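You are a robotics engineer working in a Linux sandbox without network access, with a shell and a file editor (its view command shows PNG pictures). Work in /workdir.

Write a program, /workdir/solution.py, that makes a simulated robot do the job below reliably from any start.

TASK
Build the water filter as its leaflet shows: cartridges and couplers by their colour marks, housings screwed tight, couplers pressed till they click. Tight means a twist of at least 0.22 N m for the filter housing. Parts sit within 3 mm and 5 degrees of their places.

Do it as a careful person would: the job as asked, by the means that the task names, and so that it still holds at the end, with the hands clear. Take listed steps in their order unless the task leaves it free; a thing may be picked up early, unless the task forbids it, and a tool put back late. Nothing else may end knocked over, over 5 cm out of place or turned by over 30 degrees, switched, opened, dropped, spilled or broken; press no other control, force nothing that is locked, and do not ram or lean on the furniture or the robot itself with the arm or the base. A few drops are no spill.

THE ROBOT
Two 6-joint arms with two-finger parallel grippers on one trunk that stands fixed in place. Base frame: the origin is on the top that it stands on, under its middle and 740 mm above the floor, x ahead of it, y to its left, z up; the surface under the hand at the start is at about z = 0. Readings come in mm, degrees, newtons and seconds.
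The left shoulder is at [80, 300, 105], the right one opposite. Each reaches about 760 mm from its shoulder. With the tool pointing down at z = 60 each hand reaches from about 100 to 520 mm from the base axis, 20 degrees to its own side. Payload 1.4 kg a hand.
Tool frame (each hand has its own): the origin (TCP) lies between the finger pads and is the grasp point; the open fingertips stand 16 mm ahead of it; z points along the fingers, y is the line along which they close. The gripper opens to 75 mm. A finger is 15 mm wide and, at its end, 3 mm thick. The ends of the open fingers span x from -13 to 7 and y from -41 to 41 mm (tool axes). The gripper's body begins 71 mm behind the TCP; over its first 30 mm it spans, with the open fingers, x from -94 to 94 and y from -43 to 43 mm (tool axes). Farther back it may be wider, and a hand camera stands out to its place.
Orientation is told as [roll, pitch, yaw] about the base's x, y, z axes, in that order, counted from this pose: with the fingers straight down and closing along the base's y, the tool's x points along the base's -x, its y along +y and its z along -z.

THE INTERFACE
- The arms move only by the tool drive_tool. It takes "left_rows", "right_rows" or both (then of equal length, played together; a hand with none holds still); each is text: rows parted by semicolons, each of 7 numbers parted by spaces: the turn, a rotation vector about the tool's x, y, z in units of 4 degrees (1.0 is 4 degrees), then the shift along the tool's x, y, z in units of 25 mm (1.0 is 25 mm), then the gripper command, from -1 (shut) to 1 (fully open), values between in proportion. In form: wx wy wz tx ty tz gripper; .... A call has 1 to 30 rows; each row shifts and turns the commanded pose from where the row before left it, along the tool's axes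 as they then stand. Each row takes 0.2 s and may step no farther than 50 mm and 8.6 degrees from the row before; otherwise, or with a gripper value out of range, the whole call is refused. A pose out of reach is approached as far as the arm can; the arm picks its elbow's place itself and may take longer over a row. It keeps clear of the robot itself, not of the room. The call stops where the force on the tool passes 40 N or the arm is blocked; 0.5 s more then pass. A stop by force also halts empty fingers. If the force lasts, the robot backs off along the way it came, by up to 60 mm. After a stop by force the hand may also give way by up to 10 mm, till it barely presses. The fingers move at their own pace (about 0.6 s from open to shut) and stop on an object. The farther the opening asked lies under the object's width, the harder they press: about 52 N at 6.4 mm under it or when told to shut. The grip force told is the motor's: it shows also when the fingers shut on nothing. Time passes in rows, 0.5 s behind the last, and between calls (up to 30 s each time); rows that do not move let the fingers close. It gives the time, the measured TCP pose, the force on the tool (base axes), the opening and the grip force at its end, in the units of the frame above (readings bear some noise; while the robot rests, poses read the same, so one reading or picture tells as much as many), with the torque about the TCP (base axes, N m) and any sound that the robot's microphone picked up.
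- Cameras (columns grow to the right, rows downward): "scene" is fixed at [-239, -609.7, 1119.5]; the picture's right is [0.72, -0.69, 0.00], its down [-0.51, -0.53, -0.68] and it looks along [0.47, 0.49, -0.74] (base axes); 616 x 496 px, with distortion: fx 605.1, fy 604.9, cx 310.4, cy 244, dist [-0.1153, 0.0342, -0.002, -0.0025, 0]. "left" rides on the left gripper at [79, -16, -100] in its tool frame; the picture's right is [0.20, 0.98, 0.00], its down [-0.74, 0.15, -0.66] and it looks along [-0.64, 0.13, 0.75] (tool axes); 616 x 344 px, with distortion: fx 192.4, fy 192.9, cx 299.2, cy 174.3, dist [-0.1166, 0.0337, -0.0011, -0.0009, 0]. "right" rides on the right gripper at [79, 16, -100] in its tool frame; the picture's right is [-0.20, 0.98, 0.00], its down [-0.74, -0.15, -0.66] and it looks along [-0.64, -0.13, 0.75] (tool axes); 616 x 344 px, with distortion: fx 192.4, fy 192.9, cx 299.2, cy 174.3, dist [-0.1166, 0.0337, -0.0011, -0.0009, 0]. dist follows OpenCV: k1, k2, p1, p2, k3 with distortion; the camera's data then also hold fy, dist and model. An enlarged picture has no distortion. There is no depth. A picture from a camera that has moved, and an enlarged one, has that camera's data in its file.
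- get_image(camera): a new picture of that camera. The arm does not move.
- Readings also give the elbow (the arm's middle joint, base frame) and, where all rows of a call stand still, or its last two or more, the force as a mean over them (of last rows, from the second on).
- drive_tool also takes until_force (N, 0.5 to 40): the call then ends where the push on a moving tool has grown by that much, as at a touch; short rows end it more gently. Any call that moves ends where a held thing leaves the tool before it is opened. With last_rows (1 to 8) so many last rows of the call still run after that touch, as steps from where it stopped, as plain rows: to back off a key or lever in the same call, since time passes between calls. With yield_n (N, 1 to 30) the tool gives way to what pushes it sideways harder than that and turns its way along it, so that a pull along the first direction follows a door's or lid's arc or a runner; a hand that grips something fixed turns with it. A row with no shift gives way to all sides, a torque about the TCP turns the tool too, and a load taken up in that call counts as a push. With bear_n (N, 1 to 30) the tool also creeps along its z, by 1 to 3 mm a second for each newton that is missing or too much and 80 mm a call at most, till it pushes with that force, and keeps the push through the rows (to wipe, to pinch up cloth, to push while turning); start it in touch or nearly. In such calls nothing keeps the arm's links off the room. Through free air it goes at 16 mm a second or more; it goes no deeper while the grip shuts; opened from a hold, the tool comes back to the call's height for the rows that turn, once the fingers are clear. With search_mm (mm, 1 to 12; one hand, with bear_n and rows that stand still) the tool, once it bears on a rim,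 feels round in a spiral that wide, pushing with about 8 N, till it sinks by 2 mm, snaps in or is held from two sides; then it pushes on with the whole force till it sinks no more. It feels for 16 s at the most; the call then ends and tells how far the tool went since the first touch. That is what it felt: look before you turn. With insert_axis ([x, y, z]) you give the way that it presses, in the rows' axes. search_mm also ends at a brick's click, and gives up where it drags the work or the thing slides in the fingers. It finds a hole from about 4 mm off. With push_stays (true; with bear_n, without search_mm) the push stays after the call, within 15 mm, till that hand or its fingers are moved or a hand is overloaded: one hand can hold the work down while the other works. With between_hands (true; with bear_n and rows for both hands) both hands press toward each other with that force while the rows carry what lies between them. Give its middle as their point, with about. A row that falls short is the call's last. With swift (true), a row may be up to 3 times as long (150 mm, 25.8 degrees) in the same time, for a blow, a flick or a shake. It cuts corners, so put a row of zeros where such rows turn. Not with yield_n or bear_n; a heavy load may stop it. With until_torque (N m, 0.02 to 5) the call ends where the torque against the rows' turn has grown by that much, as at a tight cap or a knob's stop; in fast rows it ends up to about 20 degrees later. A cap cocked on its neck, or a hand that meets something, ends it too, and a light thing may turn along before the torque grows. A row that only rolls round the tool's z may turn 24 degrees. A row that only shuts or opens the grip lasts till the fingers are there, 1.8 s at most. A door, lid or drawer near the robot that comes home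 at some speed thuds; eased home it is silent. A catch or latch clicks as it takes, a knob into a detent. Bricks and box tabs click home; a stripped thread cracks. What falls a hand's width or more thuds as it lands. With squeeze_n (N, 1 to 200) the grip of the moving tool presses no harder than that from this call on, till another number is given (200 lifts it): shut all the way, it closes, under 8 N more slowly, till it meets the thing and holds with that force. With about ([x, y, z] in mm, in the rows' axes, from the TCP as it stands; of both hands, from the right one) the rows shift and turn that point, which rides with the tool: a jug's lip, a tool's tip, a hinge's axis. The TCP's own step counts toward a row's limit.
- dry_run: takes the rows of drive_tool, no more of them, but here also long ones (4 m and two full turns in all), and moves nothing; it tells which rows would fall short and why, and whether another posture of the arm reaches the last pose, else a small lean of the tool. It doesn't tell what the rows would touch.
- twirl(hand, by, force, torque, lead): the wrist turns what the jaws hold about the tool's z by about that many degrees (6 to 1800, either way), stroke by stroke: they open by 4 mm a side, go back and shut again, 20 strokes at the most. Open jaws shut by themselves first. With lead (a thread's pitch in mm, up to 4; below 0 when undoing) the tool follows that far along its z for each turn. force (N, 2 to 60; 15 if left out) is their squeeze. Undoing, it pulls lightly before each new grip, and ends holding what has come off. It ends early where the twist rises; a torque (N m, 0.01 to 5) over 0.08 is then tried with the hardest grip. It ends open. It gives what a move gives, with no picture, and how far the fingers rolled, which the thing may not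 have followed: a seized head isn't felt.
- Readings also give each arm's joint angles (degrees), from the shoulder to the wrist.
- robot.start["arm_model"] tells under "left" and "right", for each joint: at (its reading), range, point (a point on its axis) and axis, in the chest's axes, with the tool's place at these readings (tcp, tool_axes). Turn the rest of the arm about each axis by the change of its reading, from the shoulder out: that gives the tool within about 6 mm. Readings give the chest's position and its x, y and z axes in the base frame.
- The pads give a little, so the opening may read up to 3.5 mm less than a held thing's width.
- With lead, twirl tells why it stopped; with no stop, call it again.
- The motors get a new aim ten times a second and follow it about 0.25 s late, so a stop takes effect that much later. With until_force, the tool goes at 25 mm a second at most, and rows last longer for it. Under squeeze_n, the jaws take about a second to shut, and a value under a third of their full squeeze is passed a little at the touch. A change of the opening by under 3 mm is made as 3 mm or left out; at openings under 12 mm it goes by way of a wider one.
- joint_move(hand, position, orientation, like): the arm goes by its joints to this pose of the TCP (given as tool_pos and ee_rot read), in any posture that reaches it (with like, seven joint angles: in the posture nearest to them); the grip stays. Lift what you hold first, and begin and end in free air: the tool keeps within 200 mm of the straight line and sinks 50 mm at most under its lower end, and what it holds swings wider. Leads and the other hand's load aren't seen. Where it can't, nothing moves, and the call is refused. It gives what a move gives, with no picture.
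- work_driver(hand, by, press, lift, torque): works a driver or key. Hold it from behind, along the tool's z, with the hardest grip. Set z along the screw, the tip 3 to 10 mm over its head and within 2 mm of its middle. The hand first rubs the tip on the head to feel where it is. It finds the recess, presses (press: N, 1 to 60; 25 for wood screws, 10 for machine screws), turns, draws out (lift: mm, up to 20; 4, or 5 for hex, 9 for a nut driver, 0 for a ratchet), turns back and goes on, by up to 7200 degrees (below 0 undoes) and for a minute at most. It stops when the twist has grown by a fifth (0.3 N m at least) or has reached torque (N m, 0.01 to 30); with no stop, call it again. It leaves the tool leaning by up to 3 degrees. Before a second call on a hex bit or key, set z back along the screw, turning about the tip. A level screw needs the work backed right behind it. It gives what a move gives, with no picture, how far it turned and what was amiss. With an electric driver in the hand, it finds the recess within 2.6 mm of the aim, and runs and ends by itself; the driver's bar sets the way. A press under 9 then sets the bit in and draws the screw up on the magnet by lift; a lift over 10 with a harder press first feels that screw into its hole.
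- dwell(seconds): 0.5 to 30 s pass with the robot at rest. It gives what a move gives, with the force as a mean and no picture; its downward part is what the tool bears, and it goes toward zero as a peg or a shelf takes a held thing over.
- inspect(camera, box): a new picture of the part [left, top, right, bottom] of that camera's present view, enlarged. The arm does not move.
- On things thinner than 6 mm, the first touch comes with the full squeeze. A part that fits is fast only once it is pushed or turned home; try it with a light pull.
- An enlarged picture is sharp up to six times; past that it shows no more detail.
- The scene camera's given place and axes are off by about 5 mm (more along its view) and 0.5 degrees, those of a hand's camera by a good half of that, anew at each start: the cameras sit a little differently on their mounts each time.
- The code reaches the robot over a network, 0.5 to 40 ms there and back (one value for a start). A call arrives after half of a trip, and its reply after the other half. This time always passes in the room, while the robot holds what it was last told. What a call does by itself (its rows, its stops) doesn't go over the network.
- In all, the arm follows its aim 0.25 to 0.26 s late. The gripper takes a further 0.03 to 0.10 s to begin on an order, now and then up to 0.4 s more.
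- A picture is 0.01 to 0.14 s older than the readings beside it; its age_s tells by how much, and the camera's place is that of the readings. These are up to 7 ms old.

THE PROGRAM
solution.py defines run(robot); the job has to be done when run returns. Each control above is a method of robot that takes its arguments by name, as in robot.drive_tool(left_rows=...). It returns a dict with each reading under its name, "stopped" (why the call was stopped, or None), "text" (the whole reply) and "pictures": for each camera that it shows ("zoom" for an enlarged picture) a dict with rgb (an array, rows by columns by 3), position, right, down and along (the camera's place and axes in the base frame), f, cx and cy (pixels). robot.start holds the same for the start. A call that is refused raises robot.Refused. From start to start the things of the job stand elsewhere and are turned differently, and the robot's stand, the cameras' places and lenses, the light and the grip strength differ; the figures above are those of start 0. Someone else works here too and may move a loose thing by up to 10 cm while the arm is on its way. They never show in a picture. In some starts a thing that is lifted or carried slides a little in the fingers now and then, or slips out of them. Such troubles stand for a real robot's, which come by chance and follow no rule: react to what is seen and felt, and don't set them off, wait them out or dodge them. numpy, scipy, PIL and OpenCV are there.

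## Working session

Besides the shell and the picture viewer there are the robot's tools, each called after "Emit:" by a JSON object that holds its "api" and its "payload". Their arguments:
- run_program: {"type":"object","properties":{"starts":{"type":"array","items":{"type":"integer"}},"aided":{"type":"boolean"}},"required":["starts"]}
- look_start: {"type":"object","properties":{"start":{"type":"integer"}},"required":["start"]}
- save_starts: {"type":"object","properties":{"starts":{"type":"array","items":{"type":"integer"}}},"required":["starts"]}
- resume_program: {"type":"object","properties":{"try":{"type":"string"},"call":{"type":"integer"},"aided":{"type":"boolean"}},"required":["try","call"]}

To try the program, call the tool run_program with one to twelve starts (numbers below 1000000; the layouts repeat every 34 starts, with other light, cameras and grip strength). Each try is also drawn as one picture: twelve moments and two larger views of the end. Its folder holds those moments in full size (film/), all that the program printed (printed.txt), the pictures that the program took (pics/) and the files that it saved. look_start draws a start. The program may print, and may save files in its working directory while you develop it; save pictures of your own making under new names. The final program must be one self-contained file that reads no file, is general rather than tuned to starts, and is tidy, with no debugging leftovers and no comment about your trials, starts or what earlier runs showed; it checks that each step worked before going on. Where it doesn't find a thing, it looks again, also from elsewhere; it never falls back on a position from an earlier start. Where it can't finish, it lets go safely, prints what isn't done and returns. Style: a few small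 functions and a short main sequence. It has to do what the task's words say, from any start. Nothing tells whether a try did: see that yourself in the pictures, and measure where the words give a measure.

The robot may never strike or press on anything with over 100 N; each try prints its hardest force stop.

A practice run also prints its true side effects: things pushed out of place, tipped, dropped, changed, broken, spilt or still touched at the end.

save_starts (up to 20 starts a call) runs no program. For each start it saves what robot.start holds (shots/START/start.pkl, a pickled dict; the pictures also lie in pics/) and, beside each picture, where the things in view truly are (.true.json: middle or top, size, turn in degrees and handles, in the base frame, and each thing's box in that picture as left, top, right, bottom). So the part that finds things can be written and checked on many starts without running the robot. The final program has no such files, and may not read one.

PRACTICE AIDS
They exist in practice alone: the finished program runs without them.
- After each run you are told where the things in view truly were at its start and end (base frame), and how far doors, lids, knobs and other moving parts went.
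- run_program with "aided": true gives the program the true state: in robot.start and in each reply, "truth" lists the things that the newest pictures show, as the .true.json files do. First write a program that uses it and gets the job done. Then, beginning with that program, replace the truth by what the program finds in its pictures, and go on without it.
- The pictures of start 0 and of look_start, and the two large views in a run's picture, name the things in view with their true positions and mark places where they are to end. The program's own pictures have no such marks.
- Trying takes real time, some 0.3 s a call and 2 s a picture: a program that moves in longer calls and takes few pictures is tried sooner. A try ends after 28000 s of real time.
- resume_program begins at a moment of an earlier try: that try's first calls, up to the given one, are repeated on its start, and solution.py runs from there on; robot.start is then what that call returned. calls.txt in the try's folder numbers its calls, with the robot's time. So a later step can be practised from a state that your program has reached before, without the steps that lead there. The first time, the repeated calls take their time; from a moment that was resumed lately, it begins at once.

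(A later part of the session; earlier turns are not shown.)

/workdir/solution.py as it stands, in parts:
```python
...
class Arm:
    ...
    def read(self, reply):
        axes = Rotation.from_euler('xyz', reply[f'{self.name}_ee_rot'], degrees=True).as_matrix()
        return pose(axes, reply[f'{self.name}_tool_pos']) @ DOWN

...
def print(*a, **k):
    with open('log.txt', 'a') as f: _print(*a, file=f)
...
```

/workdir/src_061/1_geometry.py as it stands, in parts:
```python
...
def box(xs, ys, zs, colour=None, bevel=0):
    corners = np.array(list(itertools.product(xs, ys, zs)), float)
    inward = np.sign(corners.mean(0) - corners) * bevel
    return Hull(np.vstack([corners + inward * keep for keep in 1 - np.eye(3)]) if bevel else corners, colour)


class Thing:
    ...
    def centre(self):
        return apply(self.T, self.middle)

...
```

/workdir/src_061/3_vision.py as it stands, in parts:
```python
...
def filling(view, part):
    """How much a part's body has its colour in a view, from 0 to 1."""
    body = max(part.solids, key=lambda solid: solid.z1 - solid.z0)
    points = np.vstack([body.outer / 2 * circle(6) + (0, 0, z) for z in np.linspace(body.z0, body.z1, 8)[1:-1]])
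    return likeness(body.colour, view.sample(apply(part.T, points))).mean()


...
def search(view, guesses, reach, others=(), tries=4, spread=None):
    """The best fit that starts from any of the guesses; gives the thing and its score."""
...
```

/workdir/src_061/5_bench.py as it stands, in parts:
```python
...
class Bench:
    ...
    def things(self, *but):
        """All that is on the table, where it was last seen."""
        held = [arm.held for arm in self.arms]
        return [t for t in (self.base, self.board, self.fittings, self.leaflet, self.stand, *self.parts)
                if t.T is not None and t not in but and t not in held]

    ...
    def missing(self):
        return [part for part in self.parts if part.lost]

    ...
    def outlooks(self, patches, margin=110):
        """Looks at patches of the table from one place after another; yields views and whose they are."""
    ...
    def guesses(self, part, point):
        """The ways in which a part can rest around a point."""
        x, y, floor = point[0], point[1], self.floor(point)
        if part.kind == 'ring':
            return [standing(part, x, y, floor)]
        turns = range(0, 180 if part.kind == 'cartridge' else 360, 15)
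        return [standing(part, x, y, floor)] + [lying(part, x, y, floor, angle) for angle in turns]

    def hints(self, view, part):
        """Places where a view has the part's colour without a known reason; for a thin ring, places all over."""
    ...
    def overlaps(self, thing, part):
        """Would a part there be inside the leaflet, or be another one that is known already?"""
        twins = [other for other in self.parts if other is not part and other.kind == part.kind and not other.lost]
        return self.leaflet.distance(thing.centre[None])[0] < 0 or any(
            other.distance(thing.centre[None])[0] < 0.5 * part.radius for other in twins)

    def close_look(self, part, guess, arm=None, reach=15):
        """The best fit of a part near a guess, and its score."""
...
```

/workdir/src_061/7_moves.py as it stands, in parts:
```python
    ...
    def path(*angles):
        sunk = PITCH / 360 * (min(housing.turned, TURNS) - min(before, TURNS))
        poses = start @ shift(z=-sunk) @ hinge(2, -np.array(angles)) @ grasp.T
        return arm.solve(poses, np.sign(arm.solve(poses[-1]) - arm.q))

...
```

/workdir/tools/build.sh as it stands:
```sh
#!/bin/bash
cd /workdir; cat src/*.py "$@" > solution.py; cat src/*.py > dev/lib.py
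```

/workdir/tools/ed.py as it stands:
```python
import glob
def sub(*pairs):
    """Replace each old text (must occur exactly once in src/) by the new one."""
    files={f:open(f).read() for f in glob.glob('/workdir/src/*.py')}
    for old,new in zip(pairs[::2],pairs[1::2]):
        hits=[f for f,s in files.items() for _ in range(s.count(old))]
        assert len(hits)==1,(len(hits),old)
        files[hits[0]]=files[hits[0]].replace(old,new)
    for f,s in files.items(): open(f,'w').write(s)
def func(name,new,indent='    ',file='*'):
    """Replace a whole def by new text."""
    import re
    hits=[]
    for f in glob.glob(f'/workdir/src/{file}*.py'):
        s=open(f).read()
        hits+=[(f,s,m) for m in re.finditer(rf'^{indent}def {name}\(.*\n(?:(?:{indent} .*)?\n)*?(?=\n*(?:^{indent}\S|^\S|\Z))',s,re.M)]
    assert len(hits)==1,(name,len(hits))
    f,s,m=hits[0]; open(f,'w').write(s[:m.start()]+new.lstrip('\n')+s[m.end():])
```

View /workdir/pics/a.jpg

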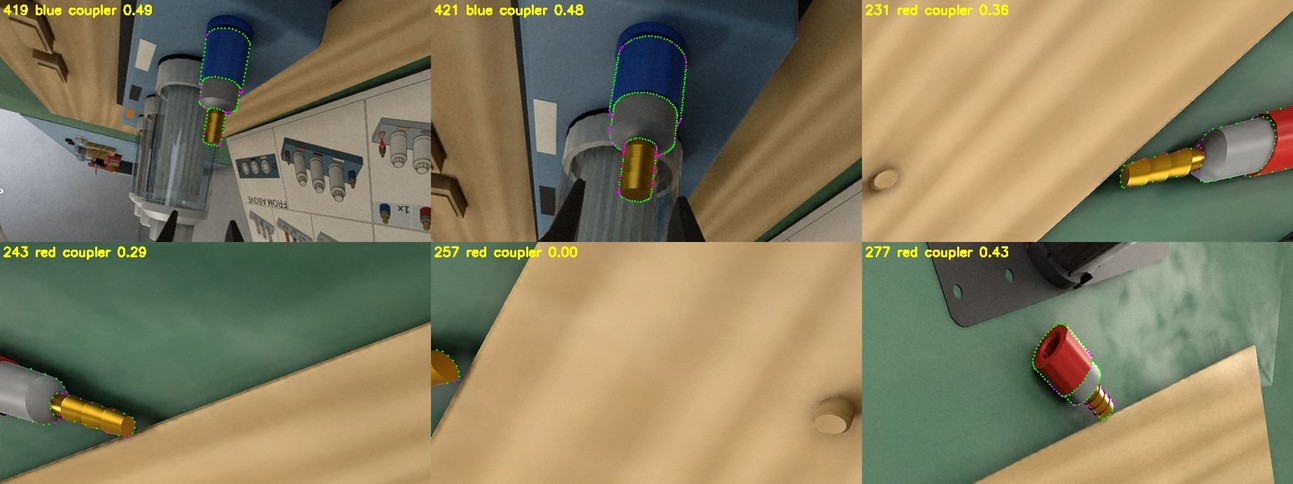

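```bash
cd /workdir; cat > /tmp/e.py <<'E'
import sys; sys.path.insert(0,'/workdir/tools')
from ed import *
func('seek','''
    def seek(self, views, parts, arm, sure):
        """Looks for parts of one kind and colour all over some views; a find needs a score over sure.

        Gives the near misses, if a part is still lost."""
        part, fits, close = parts[0], [], []
        for view in views:
            for point in self.hints(view, part):
                found, score = search(view, self.guesses(part, point), part.length / 2 + 35, self.things(), 3)
                if score > sure / 2 and (part.kind != 'cartridge' or filling(view, found) > 0.25):
                    fits.append((found, score))
        for found, _ in sorted(fits, key=lambda fitted: -fitted[1]):
            fresh = all(norm(found.centre - other.centre) > 15 for other, _ in close) and not self.overlaps(found, part)
            if fresh and len(close) < len(parts) + 2:
                close.append(self.close_look(part, found, arm))
        close.sort(key=lambda fitted: -fitted[1])
        for found, score in close:
            if parts and score > sure and not self.overlaps(found, parts[0]):
                part = parts.pop(0)
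                part.T, part.lost = found.T, False
        return [found for found, score in close if parts and 0.65 * sure < score <= sure]
''')
func('survey','''
    def survey(self, wanted, setbacks=0):
        """Looks for the parts whose places are not known, till the wanted ones are found.

        The longer these have been sought, the fainter they may show; a near miss gets a look of its own."""
        patch = box((-50, 50), (-50, 50), (0, 40)).points
        patches = [patch + (x, self.board.centre[1] + y, 0)
                   for x, y in ((450, -330), (450, 330), (220, -330), (220, 330), (250, 0))]
        for views, arm in self.outlooks(patches, 180):
            for part in self.missing():
                part.T = None
            for name in sorted({part.name for part in self.missing()}):
                parts = [part for part in self.missing() if part.name == name]
                urgent = parts[0] in wanted
                doubtful = self.seek(views, parts, arm, parts[0].sure * (1 - 0.07 * min(setbacks, 4) * urgent))
                if urgent and doubtful and len(patches) < 9:
                    patches.append(patch + doubtful[0].centre * (1, 1, 0))
            if not any(part.lost for part in wanted):
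                break
''')
E
python3 /tmp/e.py; diff src_061/5_bench.py src/5_bench.py | head -60; cat tools/rs.sh; tools/rs.sh 061 176 s11 'persist(b, install, "red coupler", 148, tries=6)'
```

```text
235c235,237
<         """Looks for parts of one kind and colour all over some views; a find needs a score over sure."""
---
>         """Looks for parts of one kind and colour all over some views; a find needs a score over sure.
> 
>         Gives the near misses, if a part is still lost."""
246c248,249
<         for found, score in sorted(close, key=lambda fitted: -fitted[1]):
---
>         close.sort(key=lambda fitted: -fitted[1])
>         for found, score in close:
249a253
>         return [found for found, score in close if parts and 0.65 * sure < score <= sure]
254,257c258,261
<         The longer these have been sought, the fainter they may show."""
<         y = self.board.centre[1]
<         patches = [box((x - 50, x + 50), (y + side - 50, y + side + 50), (0, 40)).points
<                    for x, side in ((450, -330), (450, 330), (220, -330), (220, 330), (250, 0))]
---
>         The longer these have been sought, the fainter they may show; a near miss gets a look of its own."""
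>         patch = box((-50, 50), (-50, 50), (0, 40)).points
>         patches = [patch + (x, self.board.centre[1] + y, 0)
>                    for x, y in ((450, -330), (450, 330), (220, -330), (220, 330), (250, 0))]
263,264c267,270
<                 ease = 0.07 * min(setbacks, 4) * (parts[0] in wanted)
<                 self.seek(views, parts, arm, parts[0].sure * (1 - ease))
---
>                 urgent = parts[0] in wanted
>                 doubtful = self.seek(views, parts, arm, parts[0].sure * (1 - 0.07 * min(setbacks, 4) * urgent))
>                 if urgent and doubtful and len(patches) < 9:
>                     patches.append(patch + doubtful[0].centre * (1, 1, 0))
#!/bin/bash
# rs.sh run start state 'python body using b'
cd /workdir; cat > dev/r1.py <<EOF

def run(robot):
    b = load(robot, '/workdir/runs/$1_start$2/$3.pkl')
    try:
$(echo "$4" | sed 's/^/        /')
    except Exception: print(traceback.format_exc()[-600:])
    print(f'[{clock():.0f}s] END')
EOF
tools/build.sh dev/hook.py dev/r1.py
t=$(grep "state $3 at" runs/$1_start$2/log.txt | sed 's/.* at //'); grep " $t s " runs/$1_start$2/calls.txt | tail -1
1090 1998.0 s drive_tool
```

Emit:
{"api": "resume_program", "payload": {"try": "061_start176", "call": 1090}}

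```text
start 176: the program ran to its end; ended at 2237 s after 146 calls; force stops 0; side effects: none; picture: runs/062_start176/film.png
truly, at the start (base frame, mm): filter base middle [354.0, 60.0, 38.0], turned -90.0 degrees; seal ring middle [224.0, 145.0, 23.0], turned -90.0 degrees; sediment cartridge middle [343.0, 345.0, 57.0], turned -138.0 degrees; seal ring middle [224.0, 60.0, 23.0], turned -90.0 degrees; carbon cartridge middle [427.0, 393.0, 57.0], turned -147.0 degrees; seal ring middle [224.0, -25.0, 23.0], turned -90.0 degrees; resin cartridge middle [236.0, 288.0, 57.0], turned 75.0 degrees; filter housing middle [398.0, -165.0, 38.0], turned 72.0 degrees; filter housing middle [345.0, -325.0, 37.0], turned 8.0 degrees; filter housing middle [237.0, -239.0, 38.0], turned -147.0 degrees; inlet coupler middle [215.0, -150.0, 21.0], turned 45.0 degrees; outlet coupler middle [141.0, 267.0, 14.0], turned 125.0 degrees; water filter board middle [329.0, 60.0, 12.0], turned -90.0 degrees; water filter leaflet middle [599.0, 60.0, 133.0], turned -90.0 degrees
truly, at the end (base frame, mm): filter base middle [354.0, 60.0, 38.0], turned -90.0 degrees; sediment cartridge middle [353.0, 145.0, 89.0], turned 176.0 degrees; carbon cartridge middle [353.0, 60.0, 89.0], turned 155.0 degrees; seal ring middle [354.0, -26.0, 42.0], turned -149.0 degrees; resin cartridge middle [353.0, -25.0, 89.0], turned -19.0 degrees; filter housing middle [354.0, -25.0, 108.0], turned -114.0 degrees; filter housing middle [354.0, 60.0, 108.0], turned 173.0 degrees; filter housing middle [354.0, 145.0, 108.0], turned 77.0 degrees; inlet coupler middle [354.0, 208.0, 72.0], turned -162.0 degrees; outlet coupler middle [354.0, -88.0, 72.0], turned 22.0 degrees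; water filter board middle [329.0, 60.0, 12.0], turned -90.0 degrees; water filter leaflet middle [599.0, 60.0, 133.0], turned -90.0 degrees
```

```bash
cd /workdir; grep -vE "settle|relax|held|base s" runs/062_start176/log.txt | cut -c1-170; tools/build.sh dev/hook.py
```

```text
[1998s cpu2] install red coupler x=148 setbacks=0 state s01 at 1998.0
[1998s cpu2] survey ['red coupler']
  f1 red coupler n1 s0.35 at [131.  272.2  10.9] moved [-0.4 -0.1 -0.7] lean 89.9
  f2 red coupler n25 s0.35 at [131.  272.2  11. ] moved [ -0.4  -0.1 -15.4] lean 90.3
  f3 red coupler n1 s0.50 at [131.4 272.6  12. ] moved [-0.3  0.5  0.1] lean 90.0
[2066s cpu6] carry red coupler at [131. 273.  12.] up=False left h46 tilt 80.0 cost 15.2 -> table [369. 396.  21.] up=False
  f4 red coupler n1 s0.57 at [130.4 273.4  11.9] moved [-0.9  0.8 -0.4] lean 90.3
  f5 red coupler n1 s0.63 at [131.3 272.9  12. ] moved [ 0.9 -0.5  0.1] lean 90.4
  f8 red coupler n1 s0.52 at [356.1 414.6  18. ] moved [ 1.2  0.1 -2.1] lean 90.7
[2114s cpu7] carry red coupler at [356. 415.  18.] up=False left h49 tilt 60.0 cost 2.9 seat
  f9 red coupler n1 s0.50 at [355.9 416.   19.5] moved [-0.1  1.4 -1.6] lean 89.9
  f10 red coupler n1 s0.50 at [357.3 415.6  20.6] moved [ 1.4 -0.4  1.1] lean 91.3
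  f17 red coupler n2 s0.49 at [348.6 -87.1  71.8] moved [ 0.2  0.1 -0.1] lean 0.5
    sits red coupler True
[2179s cpu13] press 
  f18 red coupler n1 s0.52 at [347.5 -85.   71.9] moved [-0.9  2.1 -0. ] lean 0.5
  f19 red coupler n1 s0.47 at [347.9 -86.2  72.3] moved [ 0.4 -1.2  0.5] lean 0.7
   ! right 2231.8 aim-q [0.12 5.44 4.59 4.4  4.74 0.25] F [-0.2, -0.2, 21.8] heard: snap
[2237s] END
```

Emit:
{"api": "run_program", "payload": {"starts": [182,183,184,185,186,187,188,189,190,191,192,193]}}

```text
start 182: the program ran to its end; ended at 1823 s after 1049 calls; force stops 0; side effects: none; picture: runs/063_start182/film.png
truly, at the start (base frame, mm): filter base middle [396.0, -118.0, 38.0], turned 96.0 degrees; seal ring middle [274.0, -5.0, 23.0], turned -90.0 degrees; sediment cartridge middle [429.0, 154.0, 57.0], turned -124.0 degrees; seal ring middle [274.0, -90.0, 23.0], turned -90.0 degrees; carbon cartridge middle [521.0, 241.0, 57.0], turned -55.0 degrees; seal ring middle [274.0, -175.0, 23.0], turned -90.0 degrees; resin cartridge middle [325.0, 203.0, 57.0], turned -179.0 degrees; filter housing middle [489.0, -335.0, 74.0], turned -90.0 degrees; filter housing middle [393.0, -372.0, 38.0], turned 102.0 degrees; filter housing middle [235.0, -357.0, 37.0], turned 172.0 degrees; inlet coupler middle [188.0, -307.0, 12.0], turned -137.0 degrees; outlet coupler middle [161.0, 106.0, 12.0], turned 24.0 degrees; water filter board middle [379.0, -90.0, 12.0], turned -90.0 degrees; water filter leaflet middle [649.0, -90.0, 133.0], turned -90.0 degrees
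truly, at the end (base frame, mm): filter base middle [396.0, -118.0, 38.0], turned 96.0 degrees; seal ring middle [387.0, -33.0, 42.0], turned 127.0 degrees; sediment cartridge middle [404.0, -203.0, 89.0], turned -147.0 degrees; carbon cartridge middle [396.0, -119.0, 89.0], turned -78.0 degrees; seal ring middle [396.0, -118.0, 42.0], turned 115.0 degrees; resin cartridge middle [387.0, -34.0, 89.0], turned -174.0 degrees; filter housing middle [396.0, -118.0, 108.0], turned -28.0 degrees; filter housing middle [386.0, -34.0, 108.0], turned -90.0 degrees; filter housing middle [405.0, -203.0, 108.0], turned -146.0 degrees; inlet coupler middle [412.0, -265.0, 72.0], turned -27.0 degrees; outlet coupler middle [380.0, 29.0, 72.0], turned 116.0 degrees

start 183: the program ran to its end; ended at 1908 s after 1048 calls; force stops 0; side effects: none; picture: runs/063_start183/film.png
truly, at the start (base frame, mm): filter base middle [377.0, 39.0, 38.0], turned -89.0 degrees; seal ring middle [246.0, 123.0, 23.0], turned -89.0 degrees; sediment cartridge middle [357.0, 362.0, 57.0], turned 19.0 degrees; seal ring middle [247.0, 38.0, 23.0], turned -89.0 degrees; carbon cartridge middle [479.0, 380.0, 57.0], turned 92.0 degrees; seal ring middle [248.0, -47.0, 23.0], turned -89.0 degrees; resin cartridge middle [243.0, 322.0, 57.0], turned -57.0 degrees; filter housing middle [406.0, -200.0, 38.0], turned 7.0 degrees; filter housing middle [380.0, -276.0, 74.0], turned -89.0 degrees; filter housing middle [294.0, -206.0, 74.0], turned -89.0 degrees; inlet coupler middle [155.0, -61.0, 12.0], turned 104.0 degrees; outlet coupler middle [275.0, 249.0, 22.0], turned -58.0 degrees; water filter board middle [352.0, 39.0, 12.0], turned -89.0 degrees; water filter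 leaflet middle [648.0, 60.0, 133.0], turned -90.0 degrees; new impeller middle [239.0, -720.0, 13.0], turned -90.0 degrees
truly, at the end (base frame, mm): filter base middle [377.0, 40.0, 38.0], turned -90.0 degrees; seal ring middle [377.0, 39.0, 42.0], turned -142.0 degrees; sediment cartridge middle [376.0, 125.0, 89.0], turned -25.0 degrees; carbon cartridge middle [376.0, 40.0, 89.0], turned 32.0 degrees; seal ring middle [378.0, -44.0, 42.0], turned 119.0 degrees; resin cartridge middle [377.0, -45.0, 89.0], turned -42.0 degrees; filter housing middle [377.0, -45.0, 108.0], turned -46.0 degrees; filter housing middle [376.0, 125.0, 108.0], turned -169.0 degrees; filter housing middle [377.0, 40.0, 108.0], turned -48.0 degrees; inlet coupler middle [375.0, 188.0, 72.0], turned 94.0 degrees; outlet coupler middle [378.0, -108.0, 72.0], turned -159.0 degrees

start 184: the program ran to its end; ended at 2202 s after 1209 calls; force stops 0; side effects: none; picture: runs/063_start184/film.png
truly, at the start (base frame, mm): filter base middle [420.0, 46.0, 37.0], turned 83.0 degrees; seal ring middle [274.0, 95.0, 23.0], turned -90.0 degrees; sediment cartridge middle [416.0, 289.0, 57.0], turned 8.0 degrees; seal ring middle [274.0, 10.0, 23.0], turned -90.0 degrees; carbon cartridge middle [488.0, 400.0, 57.0], turned 124.0 degrees; seal ring middle [274.0, -75.0, 23.0], turned -90.0 degrees; resin cartridge middle [322.0, 303.0, 57.0], turned 147.0 degrees; filter housing middle [469.0, -198.0, 37.0], turned 62.0 degrees; filter housing middle [380.0, -351.0, 38.0], turned -144.0 degrees; filter housing middle [481.0, -281.0, 38.0], turned 62.0 degrees; inlet coupler middle [181.0, -100.0, 12.0], turned -146.0 degrees; outlet coupler middle [307.0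, 161.0, 21.0], turned -56.0 degrees; water filter board middle [379.0, 10.0, 12.0], turned -90.0 degrees; water filter leaflet middle [649.0, 10.0, 133.0], turned -90.0 degrees
truly, at the end (base frame, mm): filter base middle [420.0, 47.0, 37.0], turned 83.0 degrees; seal ring middle [420.0, 47.0, 42.0], turned 69.0 degrees; sediment cartridge middle [410.0, -37.0, 88.0], turned -15.0 degrees; seal ring middle [432.0, 131.0, 41.0], turned 82.0 degrees; carbon cartridge middle [420.0, 48.0, 88.0], turned 73.0 degrees; seal ring middle [409.0, -37.0, 42.0], turned 106.0 degrees; resin cartridge middle [432.0, 132.0, 87.0], turned 139.0 degrees; filter housing middle [420.0, 48.0, 108.0], turned -178.0 degrees; filter housing middle [409.0, -37.0, 108.0], turned -138.0 degrees; filter housing middle [431.0, 132.0, 107.0], turned -7.0 degrees; inlet coupler middle [401.0, -99.0, 72.0], turned 33.0 degrees; outlet coupler middle [439.0, 194.0, 70.0], turned 150.0 degrees

start 185: the program ran to its end; ended at 2198 s after 1212 calls; force stops 0; side effects: none; picture: runs/063_start185/film.png
truly, at the start (base frame, mm): filter base middle [404.0, -25.0, 38.0], turned -91.0 degrees; seal ring middle [274.0, 95.0, 23.0], turned -90.0 degrees; sediment cartridge middle [363.0, 242.0, 57.0], turned 58.0 degrees; seal ring middle [274.0, 10.0, 23.0], turned -90.0 degrees; carbon cartridge middle [463.0, 347.0, 57.0], turned -56.0 degrees; seal ring middle [274.0, -75.0, 23.0], turned -90.0 degrees; resin cartridge middle [220.0, 214.0, 57.0], turned 128.0 degrees; filter housing middle [438.0, -237.0, 38.0], turned 3.0 degrees; filter housing middle [337.0, -363.0, 38.0], turned -164.0 degrees; filter housing middle [299.0, -274.0, 38.0], turned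 173.0 degrees; outlet coupler middle [274.0, 180.0, 36.0], turned -90.0 degrees; water filter board middle [379.0, 10.0, 12.0], turned -90.0 degrees; water filter leaflet middle [649.0, 10.0, 133.0], turned -90.0 degrees
truly, at the end (base frame, mm): filter base middle [404.0, -25.0, 38.0], turned -91.0 degrees; seal ring middle [405.0, 59.0, 42.0], turned 61.0 degrees; sediment cartridge middle [404.0, 60.0, 89.0], turned 42.0 degrees; seal ring middle [404.0, -109.0, 42.0], turned 118.0 degrees; carbon cartridge middle [403.0, -26.0, 89.0], turned -68.0 degrees; seal ring middle [404.0, -24.0, 42.0], turned 117.0 degrees; resin cartridge middle [402.0, -111.0, 89.0], turned 83.0 degrees; filter housing middle [403.0, -110.0, 108.0], turned -175.0 degrees; filter housing middle [404.0, -25.0, 108.0], turned -47.0 degrees; filter housing middle [405.0, 60.0, 108.0], turned 165.0 degrees; inlet coupler middle [405.0, 123.0, 72.0], turned 19.0 degrees; outlet coupler middle [402.0, -173.0, 72.0], turned -107.0 degrees

start 186: the program ran to its end; ended at 2138 s after 1133 calls; force stops 0; side effects: none; picture: runs/063_start186/film.png
truly, at the start (base frame, mm): filter base middle [386.0, -93.0, 38.0], turned -92.0 degrees; seal ring middle [259.0, -4.0, 23.0], turned -92.0 degrees; sediment cartridge middle [350.0, 150.0, 57.0], turned -147.0 degrees; seal ring middle [256.0, -89.0, 23.0], turned -92.0 degrees; carbon cartridge middle [497.0, 252.0, 57.0], turned 11.0 degrees; seal ring middle [253.0, -174.0, 23.0], turned -92.0 degrees; resin cartridge middle [234.0, 158.0, 57.0], turned 170.0 degrees; filter housing middle [422.0, -373.0, 38.0], turned 34.0 degrees; filter housing middle [383.0, -506.0, 37.0], turned -21.0 degrees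; filter housing middle [279.0, -316.0, 38.0], turned -1.0 degrees; inlet coupler middle [208.0, -249.0, 21.0], turned -100.0 degrees; outlet coupler middle [199.0, 38.0, 21.0], turned 40.0 degrees; water filter board middle [361.0, -92.0, 12.0], turned -92.0 degrees; water filter leaflet middle [649.0, -90.0, 133.0], turned -90.0 degrees
truly, at the end (base frame, mm): filter base middle [386.0, -93.0, 38.0], turned -92.0 degrees; seal ring middle [383.0, -176.0, 42.0], turned 115.0 degrees; sediment cartridge middle [389.0, -8.0, 89.0], turned -134.0 degrees; seal ring middle [387.0, -91.0, 42.0], turned 117.0 degrees; carbon cartridge middle [385.0, -93.0, 89.0], turned -36.0 degrees; seal ring middle [390.0, -7.0, 42.0], turned 118.0 degrees; resin cartridge middle [382.0, -178.0, 89.0], turned 127.0 degrees; filter housing middle [382.0, -177.0, 108.0], turned -175.0 degrees; filter housing middle [386.0, -93.0, 108.0], turned 160.0 degrees; filter housing middle [389.0, -8.0, 108.0], turned -171.0 degrees; inlet coupler middle [392.0, 55.0, 72.0], turned -167.0 degrees; outlet coupler middle [380.0, -240.0, 72.0], turned -67.0 degrees

start 187: the program ran to its end; ended at 1757 s after 1032 calls; force stops 0; side effects: none; picture: runs/063_start187/film.png
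truly, at the start (base frame, mm): filter base middle [404.0, 10.0, 38.0], turned -90.0 degrees; seal ring middle [274.0, 95.0, 23.0], turned -90.0 degrees; sediment cartridge middle [389.0, 265.0, 57.0], turned -90.0 degrees; seal ring middle [274.0, 10.0, 23.0], turned -90.0 degrees; carbon cartridge middle [411.0, 398.0, 57.0], turned 105.0 degrees; seal ring middle [274.0, -75.0, 23.0], turned -90.0 degrees; resin cartridge middle [103.0, 121.0, 48.0], turned -139.0 degrees; filter housing middle [551.0, -254.0, 36.0], turned 112.0 degrees; filter housing middle [407.0, -327.0, 38.0], turned 127.0 degrees; filter housing middle [301.0, -280.0, 38.0], turned 161.0 degrees; inlet coupler middle [253.0, -187.0, 21.0], turned 54.0 degrees; outlet coupler middle [190.0, 84.0, 12.0], turned 165.0 degrees; water filter board middle [379.0, 10.0, 12.0], turned -90.0 degrees; water filter leaflet middle [649.0, 10.0, 133.0], turned -90.0 degrees
truly, at the end (base frame, mm): filter base middle [404.0, 10.0, 38.0], turned -90.0 degrees; seal ring middle [405.0, 11.0, 42.0], turned 65.0 degrees; sediment cartridge middle [404.0, 95.0, 89.0], turned -120.0 degrees; carbon cartridge middle [404.0, 9.0, 89.0], turned 74.0 degrees; seal ring middle [404.0, -74.0, 42.0], turned 120.0 degrees; resin cartridge middle [404.0, -75.0, 89.0], turned 143.0 degrees; filter housing middle [404.0, -75.0, 108.0], turned -83.0 degrees; filter housing middle [404.0, 10.0, 108.0], turned -127.0 degrees; filter housing middle [404.0, 95.0, 108.0], turned -155.0 degrees; inlet coupler middle [404.0, 158.0, 72.0], turned -158.0 degrees; outlet coupler middle [404.0, -138.0, 72.0], turned 110.0 degrees

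start 188: the program ran to its end; ended at 1699 s after 985 calls; force stops 0; side effects: none; picture: runs/063_start188/film.png
truly, at the start (base frame, mm): filter base middle [384.0, 111.0, 38.0], turned -97.0 degrees; seal ring middle [250.0, 185.0, 23.0], turned -91.0 degrees; sediment cartridge middle [339.0, 335.0, 57.0], turned 125.0 degrees; seal ring middle [248.0, 100.0, 23.0], turned -91.0 degrees; carbon cartridge middle [475.0, 467.0, 57.0], turned 8.0 degrees; seal ring middle [246.0, 15.0, 23.0], turned -91.0 degrees; resin cartridge middle [242.0, 330.0, 57.0], turned -136.0 degrees; filter housing middle [458.0, -149.0, 74.0], turned -91.0 degrees; filter housing middle [305.0, -226.0, 38.0], turned 154.0 degrees; filter housing middle [288.0, -146.0, 74.0], turned -91.0 degrees; inlet coupler middle [219.0, -97.0, 22.0], turned 41.0 degrees; outlet coupler middle [157.0, 263.0, 12.0], turned -146.0 degrees; water filter board middle [353.0, 98.0, 12.0], turned -91.0 degrees; water filter leaflet middle [645.0, 123.0, 133.0], turned -90.0 degrees; new impeller middle [239.0, -670.0, 13.0], turned -90.0 degrees
truly, at the end (base frame, mm): filter base middle [384.0, 111.0, 38.0], turned -97.0 degrees; seal ring middle [385.0, 111.0, 42.0], turned -129.0 degrees; sediment cartridge middle [395.0, 196.0, 89.0], turned 103.0 degrees; carbon cartridge middle [384.0, 112.0, 89.0], turned -59.0 degrees; seal ring middle [373.0, 26.0, 42.0], turned -129.0 degrees; resin cartridge middle [373.0, 27.0, 89.0], turned 106.0 degrees; filter housing middle [395.0, 195.0, 108.0], turned -104.0 degrees; filter housing middle [373.0, 27.0, 108.0], turned 180.0 degrees; filter housing middle [384.0, 111.0, 108.0], turned -71.0 degrees; inlet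 coupler middle [403.0, 258.0, 72.0], turned 132.0 degrees; outlet coupler middle [365.0, -36.0, 72.0], turned 120.0 degrees

start 189: the program ran to its end; ended at 1980 s after 1093 calls; force stops 0; side effects: none; picture: runs/063_start189/film.png
truly, at the start (base frame, mm): filter base middle [404.0, 60.0, 38.0], turned -90.0 degrees; seal ring middle [274.0, 145.0, 23.0], turned -90.0 degrees; sediment cartridge middle [417.0, 350.0, 57.0], turned 48.0 degrees; seal ring middle [274.0, 60.0, 23.0], turned -90.0 degrees; carbon cartridge middle [481.0, 443.0, 57.0], turned -4.0 degrees; seal ring middle [274.0, -25.0, 23.0], turned -90.0 degrees; resin cartridge middle [265.0, 355.0, 57.0], turned -35.0 degrees; filter housing middle [532.0, -220.0, 38.0], turned -85.0 degrees; filter housing middle [356.0, -292.0, 38.0], turned 129.0 degrees; filter housing middle [319.0, -185.0, 74.0], turned -90.0 degrees; inlet coupler middle [258.0, -98.0, 22.0], turned 44.0 degrees; outlet coupler middle [299.0, 232.0, 22.0], turned 0.0 degrees; water filter board middle [379.0, 60.0, 12.0], turned -90.0 degrees; water filter leaflet middle [649.0, 60.0, 133.0], turned -90.0 degrees
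truly, at the end (base frame, mm): filter base middle [404.0, 60.0, 38.0], turned -90.0 degrees; sediment cartridge middle [405.0, 146.0, 89.0], turned 2.0 degrees; seal ring middle [405.0, 144.0, 42.0], turned 64.0 degrees; carbon cartridge middle [404.0, 61.0, 89.0], turned -50.0 degrees; seal ring middle [406.0, -24.0, 42.0], turned 118.0 degrees; resin cartridge middle [404.0, -24.0, 89.0], turned 11.0 degrees; filter housing middle [404.0, -25.0, 108.0], turned -125.0 degrees; filter housing middle [404.0, 145.0, 108.0], turned 92.0 degrees; filter housing middle [404.0, 60.0, 108.0], turned -81.0 degrees; inlet coupler middle [404.0, 208.0, 72.0], turned 111.0 degrees; outlet coupler middle [404.0, -88.0, 72.0], turned -138.0 degrees

start 190: the program ran to its end; ended at 2124 s after 1189 calls; force stops 0; side effects: none; picture: runs/063_start190/film.png
truly, at the start (base frame, mm): filter base middle [404.0, 110.0, 38.0], turned -90.0 degrees; seal ring middle [274.0, 195.0, 23.0], turned -90.0 degrees; sediment cartridge middle [462.0, 346.0, 57.0], turned -108.0 degrees; seal ring middle [274.0, 110.0, 23.0], turned -90.0 degrees; carbon cartridge middle [487.0, 461.0, 57.0], turned -45.0 degrees; seal ring middle [274.0, 25.0, 23.0], turned -90.0 degrees; resin cartridge middle [327.0, 342.0, 57.0], turned -40.0 degrees; filter housing middle [503.0, -152.0, 38.0], turned 91.0 degrees; filter housing middle [342.0, -283.0, 37.0], turned -85.0 degrees; filter housing middle [288.0, -146.0, 38.0], turned -121.0 degrees; inlet coupler middle [224.0, -69.0, 22.0], turned -178.0 degrees; outlet coupler middle [230.0, 255.0, 22.0], turned 60.0 degrees; water filter board middle [379.0, 110.0, 12.0], turned -90.0 degrees; water filter leaflet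 middle [649.0, 114.0, 133.0], turned -90.0 degrees; new impeller middle [239.0, -670.0, 13.0], turned -90.0 degrees
truly, at the end (base frame, mm): filter base middle [404.0, 110.0, 38.0], turned -90.0 degrees; seal ring middle [404.0, 110.0, 42.0], turned 58.0 degrees; sediment cartridge middle [404.0, 196.0, 89.0], turned -135.0 degrees; carbon cartridge middle [404.0, 110.0, 89.0], turned -103.0 degrees; seal ring middle [405.0, 25.0, 42.0], turned 58.0 degrees; resin cartridge middle [403.0, 25.0, 89.0], turned -103.0 degrees; filter housing middle [404.0, 110.0, 108.0], turned 34.0 degrees; filter housing middle [404.0, 25.0, 108.0], turned -36.0 degrees; filter housing middle [404.0, 195.0, 108.0], turned 150.0 degrees; inlet coupler middle [404.0, 258.0, 72.0], turned 142.0 degrees; outlet coupler middle [404.0, -38.0, 72.0], turned -138.0 degrees

start 191: the program ran to its end; ended at 1922 s after 1139 calls; force stops 0; side effects: none; picture: runs/063_start191/film.png
truly, at the start (base frame, mm): filter base middle [481.0, 121.0, 37.0], turned -89.0 degrees; seal ring middle [274.0, 145.0, 23.0], turned -90.0 degrees; sediment cartridge middle [389.0, 315.0, 57.0], turned -90.0 degrees; seal ring middle [274.0, 60.0, 23.0], turned -90.0 degrees; carbon cartridge middle [438.0, 423.0, 57.0], turned -89.0 degrees; seal ring middle [274.0, -25.0, 23.0], turned -90.0 degrees; resin cartridge middle [313.0, 214.0, 57.0], turned 35.0 degrees; filter housing middle [575.0, -217.0, 29.0], turned 5.0 degrees; filter housing middle [490.0, -299.0, 38.0], turned 178.0 degrees; filter housing middle [288.0, -236.0, 38.0], turned 154.0 degrees; inlet coupler middle [257.0, -155.0, 21.0], turned -71.0 degrees; outlet coupler middle [184.0, 162.0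, 13.0], turned -151.0 degrees; water filter board middle [379.0, 60.0, 12.0], turned -90.0 degrees; water filter leaflet middle [649.0, 60.0, 133.0], turned -90.0 degrees
truly, at the end (base frame, mm): filter base middle [481.0, 122.0, 37.0], turned -89.0 degrees; seal ring middle [482.0, 122.0, 42.0], turned 77.0 degrees; sediment cartridge middle [480.0, 208.0, 87.0], turned -104.0 degrees; seal ring middle [481.0, 206.0, 41.0], turned 93.0 degrees; carbon cartridge middle [481.0, 122.0, 88.0], turned -141.0 degrees; seal ring middle [481.0, 36.0, 42.0], turned -29.0 degrees; resin cartridge middle [482.0, 38.0, 88.0], turned 94.0 degrees; filter housing middle [482.0, 37.0, 108.0], turned 116.0 degrees; filter housing middle [481.0, 122.0, 108.0], turned -119.0 degrees; filter housing middle [481.0, 207.0, 107.0], turned 109.0 degrees; inlet coupler middle [480.0, 270.0, 70.0], turned 92.0 degrees; outlet coupler middle [483.0, -26.0, 72.0], turned -179.0 degrees

start 192: the program ran to its end; ended at 1833 s after 1011 calls; force stops 0; side effects: none; picture: runs/063_start192/film.png
truly, at the start (base frame, mm): filter base middle [408.0, 15.0, 38.0], turned -110.0 degrees; seal ring middle [262.0, 79.0, 23.0], turned -91.0 degrees; sediment cartridge middle [384.0, 312.0, 57.0], turned -53.0 degrees; seal ring middle [261.0, -6.0, 23.0], turned -91.0 degrees; carbon cartridge middle [442.0, 376.0, 57.0], turned 80.0 degrees; seal ring middle [260.0, -90.0, 23.0], turned -91.0 degrees; resin cartridge middle [231.0, 305.0, 57.0], turned 64.0 degrees; filter housing middle [537.0, -261.0, 37.0], turned -4.0 degrees; filter housing middle [413.0, -343.0, 38.0], turned -177.0 degrees; filter housing middle [307.0, -286.0, 38.0], turned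 102.0 degrees; inlet coupler middle [249.0, -225.0, 22.0], turned 60.0 degrees; outlet coupler middle [177.0, 184.0, 11.0], turned -161.0 degrees; water filter board middle [366.0, -7.0, 12.0], turned -91.0 degrees; water filter leaflet middle [649.0, 10.0, 133.0], turned -90.0 degrees
truly, at the end (base frame, mm): filter base middle [408.0, 15.0, 38.0], turned -110.0 degrees; sediment cartridge middle [437.0, 95.0, 89.0], turned -132.0 degrees; seal ring middle [379.0, -64.0, 42.0], turned 128.0 degrees; carbon cartridge middle [407.0, 15.0, 89.0], turned 89.0 degrees; seal ring middle [409.0, 15.0, 42.0], turned 111.0 degrees; resin cartridge middle [378.0, -65.0, 89.0], turned -16.0 degrees; filter housing middle [379.0, -65.0, 108.0], turned -99.0 degrees; filter housing middle [437.0, 95.0, 108.0], turned -173.0 degrees; filter housing middle [408.0, 15.0, 108.0], turned -172.0 degrees; inlet coupler middle [459.0, 154.0, 72.0], turned 153.0 degrees; outlet coupler middle [357.0, -124.0, 72.0], turned -111.0 degrees

start 193: the program ran to its end; ended at 2210 s after 1250 calls; force stops 0; side effects: none; picture: runs/063_start193/film.png
truly, at the start (base frame, mm): filter base middle [420.0, -52.0, 37.0], turned -97.0 degrees; seal ring middle [274.0, 95.0, 23.0], turned -90.0 degrees; sediment cartridge middle [353.0, 273.0, 57.0], turned -142.0 degrees; seal ring middle [274.0, 10.0, 23.0], turned -90.0 degrees; carbon cartridge middle [380.0, 393.0, 57.0], turned 48.0 degrees; seal ring middle [274.0, -75.0, 23.0], turned -90.0 degrees; resin cartridge middle [213.0, 233.0, 57.0], turned 167.0 degrees; filter housing middle [563.0, -253.0, 33.0], turned -10.0 degrees; filter housing middle [443.0, -318.0, 38.0], turned 84.0 degrees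; filter housing middle [288.0, -286.0, 38.0], turned 31.0 degrees; inlet coupler middle [234.0, -140.0, 21.0], turned 90.0 degrees; outlet coupler middle [205.0, 116.0, 19.0], turned 117.0 degrees; water filter board middle [379.0, 10.0, 12.0], turned -90.0 degrees; water filter leaflet middle [649.0, 10.0, 133.0], turned -90.0 degrees
truly, at the end (base frame, mm): filter base middle [420.0, -52.0, 37.0], turned -97.0 degrees; seal ring middle [430.0, 32.0, 42.0], turned 66.0 degrees; sediment cartridge middle [430.0, 32.0, 88.0], turned -134.0 degrees; seal ring middle [411.0, -136.0, 41.0], turned 112.0 degrees; carbon cartridge middle [420.0, -53.0, 88.0], turned 16.0 degrees; seal ring middle [421.0, -52.0, 42.0], turned 111.0 degrees; resin cartridge middle [410.0, -137.0, 87.0], turned 116.0 degrees; filter housing middle [410.0, -137.0, 107.0], turned 178.0 degrees; filter housing middle [430.0, 32.0, 108.0], turned 143.0 degrees; filter housing middle [420.0, -53.0, 108.0], turned -133.0 degrees; inlet coupler middle [437.0, 94.0, 72.0], turned 93.0 degrees; outlet coupler middle [403.0, -200.0, 70.0], turned 173.0 degrees
```

```bash
cd /workdir; [ -d src_063 ] || cp -r src src_063; cat > tools/sum.sh <<'E'
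#!/bin/bash
cd /workdir; for d in runs/$1_start*; do echo "== $d snaps $(grep -c 'heard:.*snap' $d/log.txt) turned $(grep 'screw turned' $d/log.txt | awk '{printf "%s ",$3}') printed: $(cat $d/printed.txt | head -3 | cut -c1-200)"; grep -E 'TROUBLE|   ! ' $d/log.txt | grep -vE 'heard: *snap|torque grew' | cut -c1-200 | head -${2:-8}; done
E
chmod +x tools/sum.sh; tools/sum.sh 063
```

```text
== runs/063_start182 snaps 2 turned 730 730 732  printed: 
== runs/063_start183 snaps 2 turned 730 728 731  printed: 
== runs/063_start184 snaps 2 turned 735 728 730  printed: 
   ! left 1163.0 aim-q [  1.67  -7.48  11.58  16.29  53.79 -90.04] F [0.6, -0.2, 0.5] stopped in row 6 (left hand): the held thing left the tool; the commanded pose is now the measured one
[1163s] TROUBLE in carry: Trouble the left arm was stopped: stopped in row 6 (left hand): the held thing left the tool; the commanded pose is now the measured one < check < sweep < travel < carry
== runs/063_start185 snaps 2 turned 735 733 732  printed: 
== runs/063_start186 snaps 2 turned 731 726 733  printed: 
== runs/063_start187 snaps 2 turned 729 724 729  printed: 
[316s] TROUBLE in carry: Trouble the black ring does not sit right < carry
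== runs/063_start188 snaps 2 turned 730 736 738  printed: 
== runs/063_start189 snaps 2 turned 734 739 730  printed: 
== runs/063_start190 snaps 2 turned 731 728 728  printed: 
== runs/063_start191 snaps 2 turned 732 729 731  printed: 
== runs/063_start192 snaps 2 turned 729 730 730  printed: 
== runs/063_start193 snaps 2 turned 730 730 731  printed: 
[2054s] TROUBLE in carry: Trouble the red coupler cannot be lined up < align < slip_on < carry
```

```bash
cd /workdir; grep -B7 -A14 "left the tool; the commanded pose is now the measured one$" runs/063_start184/log.txt | grep -vE "settle" | cut -c1-170 | head -24; sed -n 1,30p src/1_geometry.py; cat src/2_things.py; grep -nE "#|\"\"\"" src/1_geometry.py src/3_vision.py | cut -d: -f3- | cut -c1-130 | sed -n 6,70p
```

```text
  f197 red coupler n1 s0.54 at [310.5 154.4  20.5] moved [ 0.7 -0.8 -1.9] lean 86.1
[1106s cpu143] carry white housing at [ 275. -198.   36.] up=False left h95 tilt -70.0 cost 2.4 seat
  f198 white housing n1 s0.59 at [ 275.1 -196.6   37.2] moved [-0.4  1.4 -0.4] lean 89.7
  f199 white housing n1 s0.53 at [ 276.9 -196.2   38.2] moved [1.9 0.4 1. ] lean 89.9
  f200 held white housing s0.55 change [ 0.5 -1.  -0.1  0.2 -0.1  0.7] opening 55.8
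   ! left 1163.0 aim-q [  1.67  -7.48  11.58  16.29  53.79 -90.04] F [0.6, -0.2, 0.5] stopped in row 6 (left hand): the held thing left the tool; the commanded pose is no
[1163s] TROUBLE in carry: Trouble the left arm was stopped: stopped in row 6 (left hand): the held thing left the tool; the commanded pose is now the measured one < check
[1163s cpu144] free_hand left
   relax free_hand t=1163.0 p [ 357.9 -159.1  120.1] F [0.6, -0.2, 0.5] M [-0.03, -0.01, -0.01] open 7.3 0.0 lead [0. 0. 0. 0. 0. 0.]
[1186s cpu144] free_hand right
[1186s cpu144] find_base 
  f201 base n34 s0.67 at [428.6  37.9  85.2] moved [ 7.7 36.2 -7.2] lean 1.2
  f202 base n1 s0.66 at [428.6  37.7  84.5] moved [ 0.  -0.1 -0.7] lean 1.2
[1186s cpu146] install white housing x=-85 setbacks=1 state s09 at 1186.1
[1186s cpu146] examine 
  f203 base s0.64 change [ 3.8 -4.2 -7.1 -1.1 -0.2  0.1]
  f204 white housing n1 s0.16 at [415.9 -41.4 111.8] moved [ 1.9  1.7 -1.6] lean 1.2
    sits white housing False
  f205 base s0.64 change [ 3.7 -4.1 -7.1 -1.1 -0.2  0.1]
  f206 white housing n2 s0.17 at [415.7 -39.  112.4] moved [ 1.8  4.1 -1. ] lean 1.3
"""Builds the water filter: seal rings, cartridges, housings, couplers.

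Things are found by fitting the outlines of simple solids to the pictures. The
arms are calibrated against the filter base, and every grasp and insertion is
aimed from a close look of the hand's own camera. Units: mm, degrees, N.
"""
import collections
import contextlib
import itertools
import re

import cv2
import numpy as np
from numpy.linalg import inv, norm
from scipy.optimize import least_squares
from scipy.spatial import ConvexHull
from scipy.spatial.distance import cdist
from scipy.spatial.transform import Rotation


class Trouble(Exception):
    """A step did not work out."""


# ---------------------------------------------------------------- geometry

def pose(axes, origin=(0, 0, 0)):
    T = np.eye(4)
    T[:3, :3], T[:3, 3] = axes, origin
    return T
# -------------------------------------------------------------- the things

BOARD_TOP = 9
REST_TOP = 21
BASE_TOP = 40.5
NECKS = (0, -85, 85)                        # along the base
NIPPLES = {'blue': -148, 'red': 148}
RESTS = (-85, 0, 85)                        # of the rings, along the board
CARTRIDGES = ('white', 'black', 'orange')
KINDS = ('ring', 'cartridge', 'housing', 'coupler')        # in the order of the leaflet


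class Part(Thing):
    """A loose round part; z runs from its lower end up its axis."""

    def __init__(self, kind, colour, solids, sure=0.4):
        super().__init__(f'{colour} {kind}', solids)
        self.kind, self.colour = kind, colour
        self.sure = sure        # the score from which a new find counts
        self.radius, self.length = self.points[:, 0].max(), self.points[:, 2].max()
        self.balls = np.array([(*s.outer * 0.8 * way[:2], z, s.outer * 0.25 + 1) for s in solids for way in circle(8)
                               for z in np.linspace(s.z0, s.z1, int((s.z1 - s.z0) / 25) + 2)[:-1]]
                              + [(0, 0, self.length - 3, 8)])
        self.lost = True        # its place is not known, or no longer
        self.seat = None        # its pose on the base, once it sits there
        self.fast = False       # it is caught by its thread or its catch
        self.turned = 0         # how far it has been screwed down

    @property
    def upright(self):
        return self.T[2, 2] > 0.9

    @property
    def spread(self):
        return (30, 30, 3, 0.5, 0.5, 1) if self.upright else (30, 30, 3, 4, 4, 15)


def make_parts():
    rings = [Part('ring', 'black', [Tube(0.2, 2.8, 28.5, 'black', 25)]) for _ in NECKS]
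    cartridges = [Part('cartridge', c, [Tube(0, 5.5, 19, c), Tube(5.5, 89.5, 18.5, c), Tube(89.5, 95, 19, c)],
                       0.47 if c == 'black' else 0.53) for c in CARTRIDGES]
    housings = [Part('housing', 'white', [Tube(0, 14, 28.4, 'white', 24.9), Glass(14, 98, 28, 'any'),
                                          Tube(98, 104, 28.6, 'white'), Tube(104, 110, 22.3, 'white'),
                                          Tube(110, 127.8, 18.6, 'white')]) for _ in NECKS]
    couplers = [Part('coupler', c, [Tube(0, 22, 12.3, c), Tube(22, 32, 11, 'grey'), Tube(35.4, 52.8, 5.3, 'brass')])
                for c in NIPPLES]
    return rings + cartridges + housings + couplers


def make_base():
    """x runs from the blue nipple to the red one; z = 0 is the top face."""
    solids = [box((-168, 168), (-48, 48), (-27, 0), 'steel', 3)]
    for x in NECKS:
        solids += [Tube(0, 11.7, 24.3, 'white', 21, x), Tube(0, 18.5, 5.45, 'white', 0, x),
                   box((x - 22, x + 22), (-44, -34), (0, 0.2), 'mark')]
    for colour, x in NIPPLES.items():
        solids += [Tube(0, 3.7, 13, colour, 0, x), Tube(3.7, 22.7, 5.75, 'brass', 0, x)]
    return Thing('base', solids)


def make_board():
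    """x runs along the board, y away from the robot."""
    corners = [(x * (410 - inset), y * (168 - inset), z) for x in (-1, 1) for y in (-1, 1)
               for z, inset in ((0, 3), (BOARD_TOP, 0))]       # the foot is lost in shadow
    return Thing('board', [Hull(corners, 'wood')])


def make_fittings():
    """The mat, the ring rests and the pegs, in the board's axes."""
    solids = [box((-176, 176), (-32, 82), (BOARD_TOP, 11))]
    solids += [box((x - 32, x + 32), (-117, -93), (BOARD_TOP, 23)) for x in RESTS]
    solids += [Tube(BOARD_TOP, 24, 5.5, None, 0, x, y) for x, y in ((-255, 10), (-255, -90), (-310, 110))]
    return Thing('fittings', solids)


def make_leaflet():
    """It stands like a tent; its front edge lies along x."""
    profile = (0, 0), (145.5, 263.5), (190, 0)
    return Thing('leaflet', [Hull([(x, y, z) for x in (-210, 210) for y, z in profile], 'white')])


def make_stand():
    """The robot's trunk and the feet of its arms."""
    feet = [Tube(*size, None, 0, 60, y) for size in ((0, 50, 50), (50, 150, 70)) for y in (-300, 300)]
    return Thing('stand', [Tube(0, 140, 72), Tube(140, 700, 60, None, 0, -35, 0), *feet], np.eye(4))


    """Poses from just after A to B."""
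    """Angle between the z axes of two poses."""
    """The pose T, turned about its z axis to be as near as can be to another."""
    """A cylinder along z, solid or hollow."""
        """Rows of point, tangent and outward direction."""
    """A clear cylinder; only its sides show."""
    """A convex solid."""
    """A cluster of balls, given as rows of x, y, z and radius."""
    """A rigid group of solids, with its pose once it is known."""
    spread = (30, 30, 1.5, 0.5, 0.5, 6)      # how far a fit may shift and turn it
        """A copy in another pose."""
        """Which lines from the points to the eye cross a solid (of that colour)?"""
# ------------------------------------------------------------------ vision
PLAIN = {'any': 0.6, 'white': 0.6, 'grey': 0.4, 'black': 0.3}       # what an edge counts without its colour
    """How much pixels look like a colour, from 0 to 1."""
    """Factors that bring the board in a picture to its usual colour."""
    """A picture without distortion, its camera's pose, and what stands in front."""
        """What the view, or a picture made from it, has at some points."""
        """mm per pixel at a point."""
        """The same view, told in the axes of a pose."""
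        """For 16 outward directions, how well each pixel suits an outline of that colour."""
    """The visible outline (points, pixels, outward normals, colours), and how many points are hidden."""
    """For each outline pixel: how far off the likeliest edge lies, and its strength."""
    """How much a part's body has its colour in a view, from 0 to 1."""
    """Refines a thing's pose within a spread (x, y, z, three turns); gives it and a score from 0 to 1.
    The edges are looked for within so many pixels, each of at least so many mm."""
    """Slides a thing by up to reach to where its outline suits best; gives the score and the thing."""
    stiff = ray * (1, 1, (reach / 10) ** 2)         # the longer the slide, the more level
    """The best fit that starts from any of the guesses; gives the thing and its score."""
    """A pose that looks the same from the eye, but lies higher."""
```

```bash
cd /workdir; tools/build.sh; python3 -c "
import ast,re
s=open('solution.py').read(); t=ast.parse(s)
names={n.id for n in ast.walk(t) if isinstance(n,ast.Name) and isinstance(n.ctx,ast.Load)}|{n.attr for n in ast.walk(t) if isinstance(n,ast.Attribute)}
defs=[n.name for n in ast.walk(t) if isinstance(n,(ast.FunctionDef,ast.ClassDef))]+[x.id for n in t.body if isinstance(n,ast.Assign) for tt in n.targets for x in ast.walk(tt) if isinstance(x,ast.Name)]
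print('unused:',[d for d in defs if d not in names and not d.startswith('__')])
print(len(s.splitlines()),'lines; long:',sum(len(l)>120 for l in s.splitlines()),'triple blanks:',s.count('\n\n\n\n'))
"; grep -nE "open\(|pickle|print\(|truth|imwrite|/workdir" solution.py; tail -c 200 solution.py | cat -A | tail -3; md5sum solution.py; cp solution.py final_candidate.py
```

```text
unused: ['run']
1844 lines; long: 0 triple blanks: 0
1841:        print(f'Stopped: {trouble}. Not done:', ', '.join(job[0] for job in jobs_of(bench) if job not in done))
    for arm in bench.arms:$
        with contextlib.suppress(Trouble, robot.Refused):$
            free_hand(bench, arm)$
cd5c47b893c174893b4e12ab1e5a4ffd  solution.py
```

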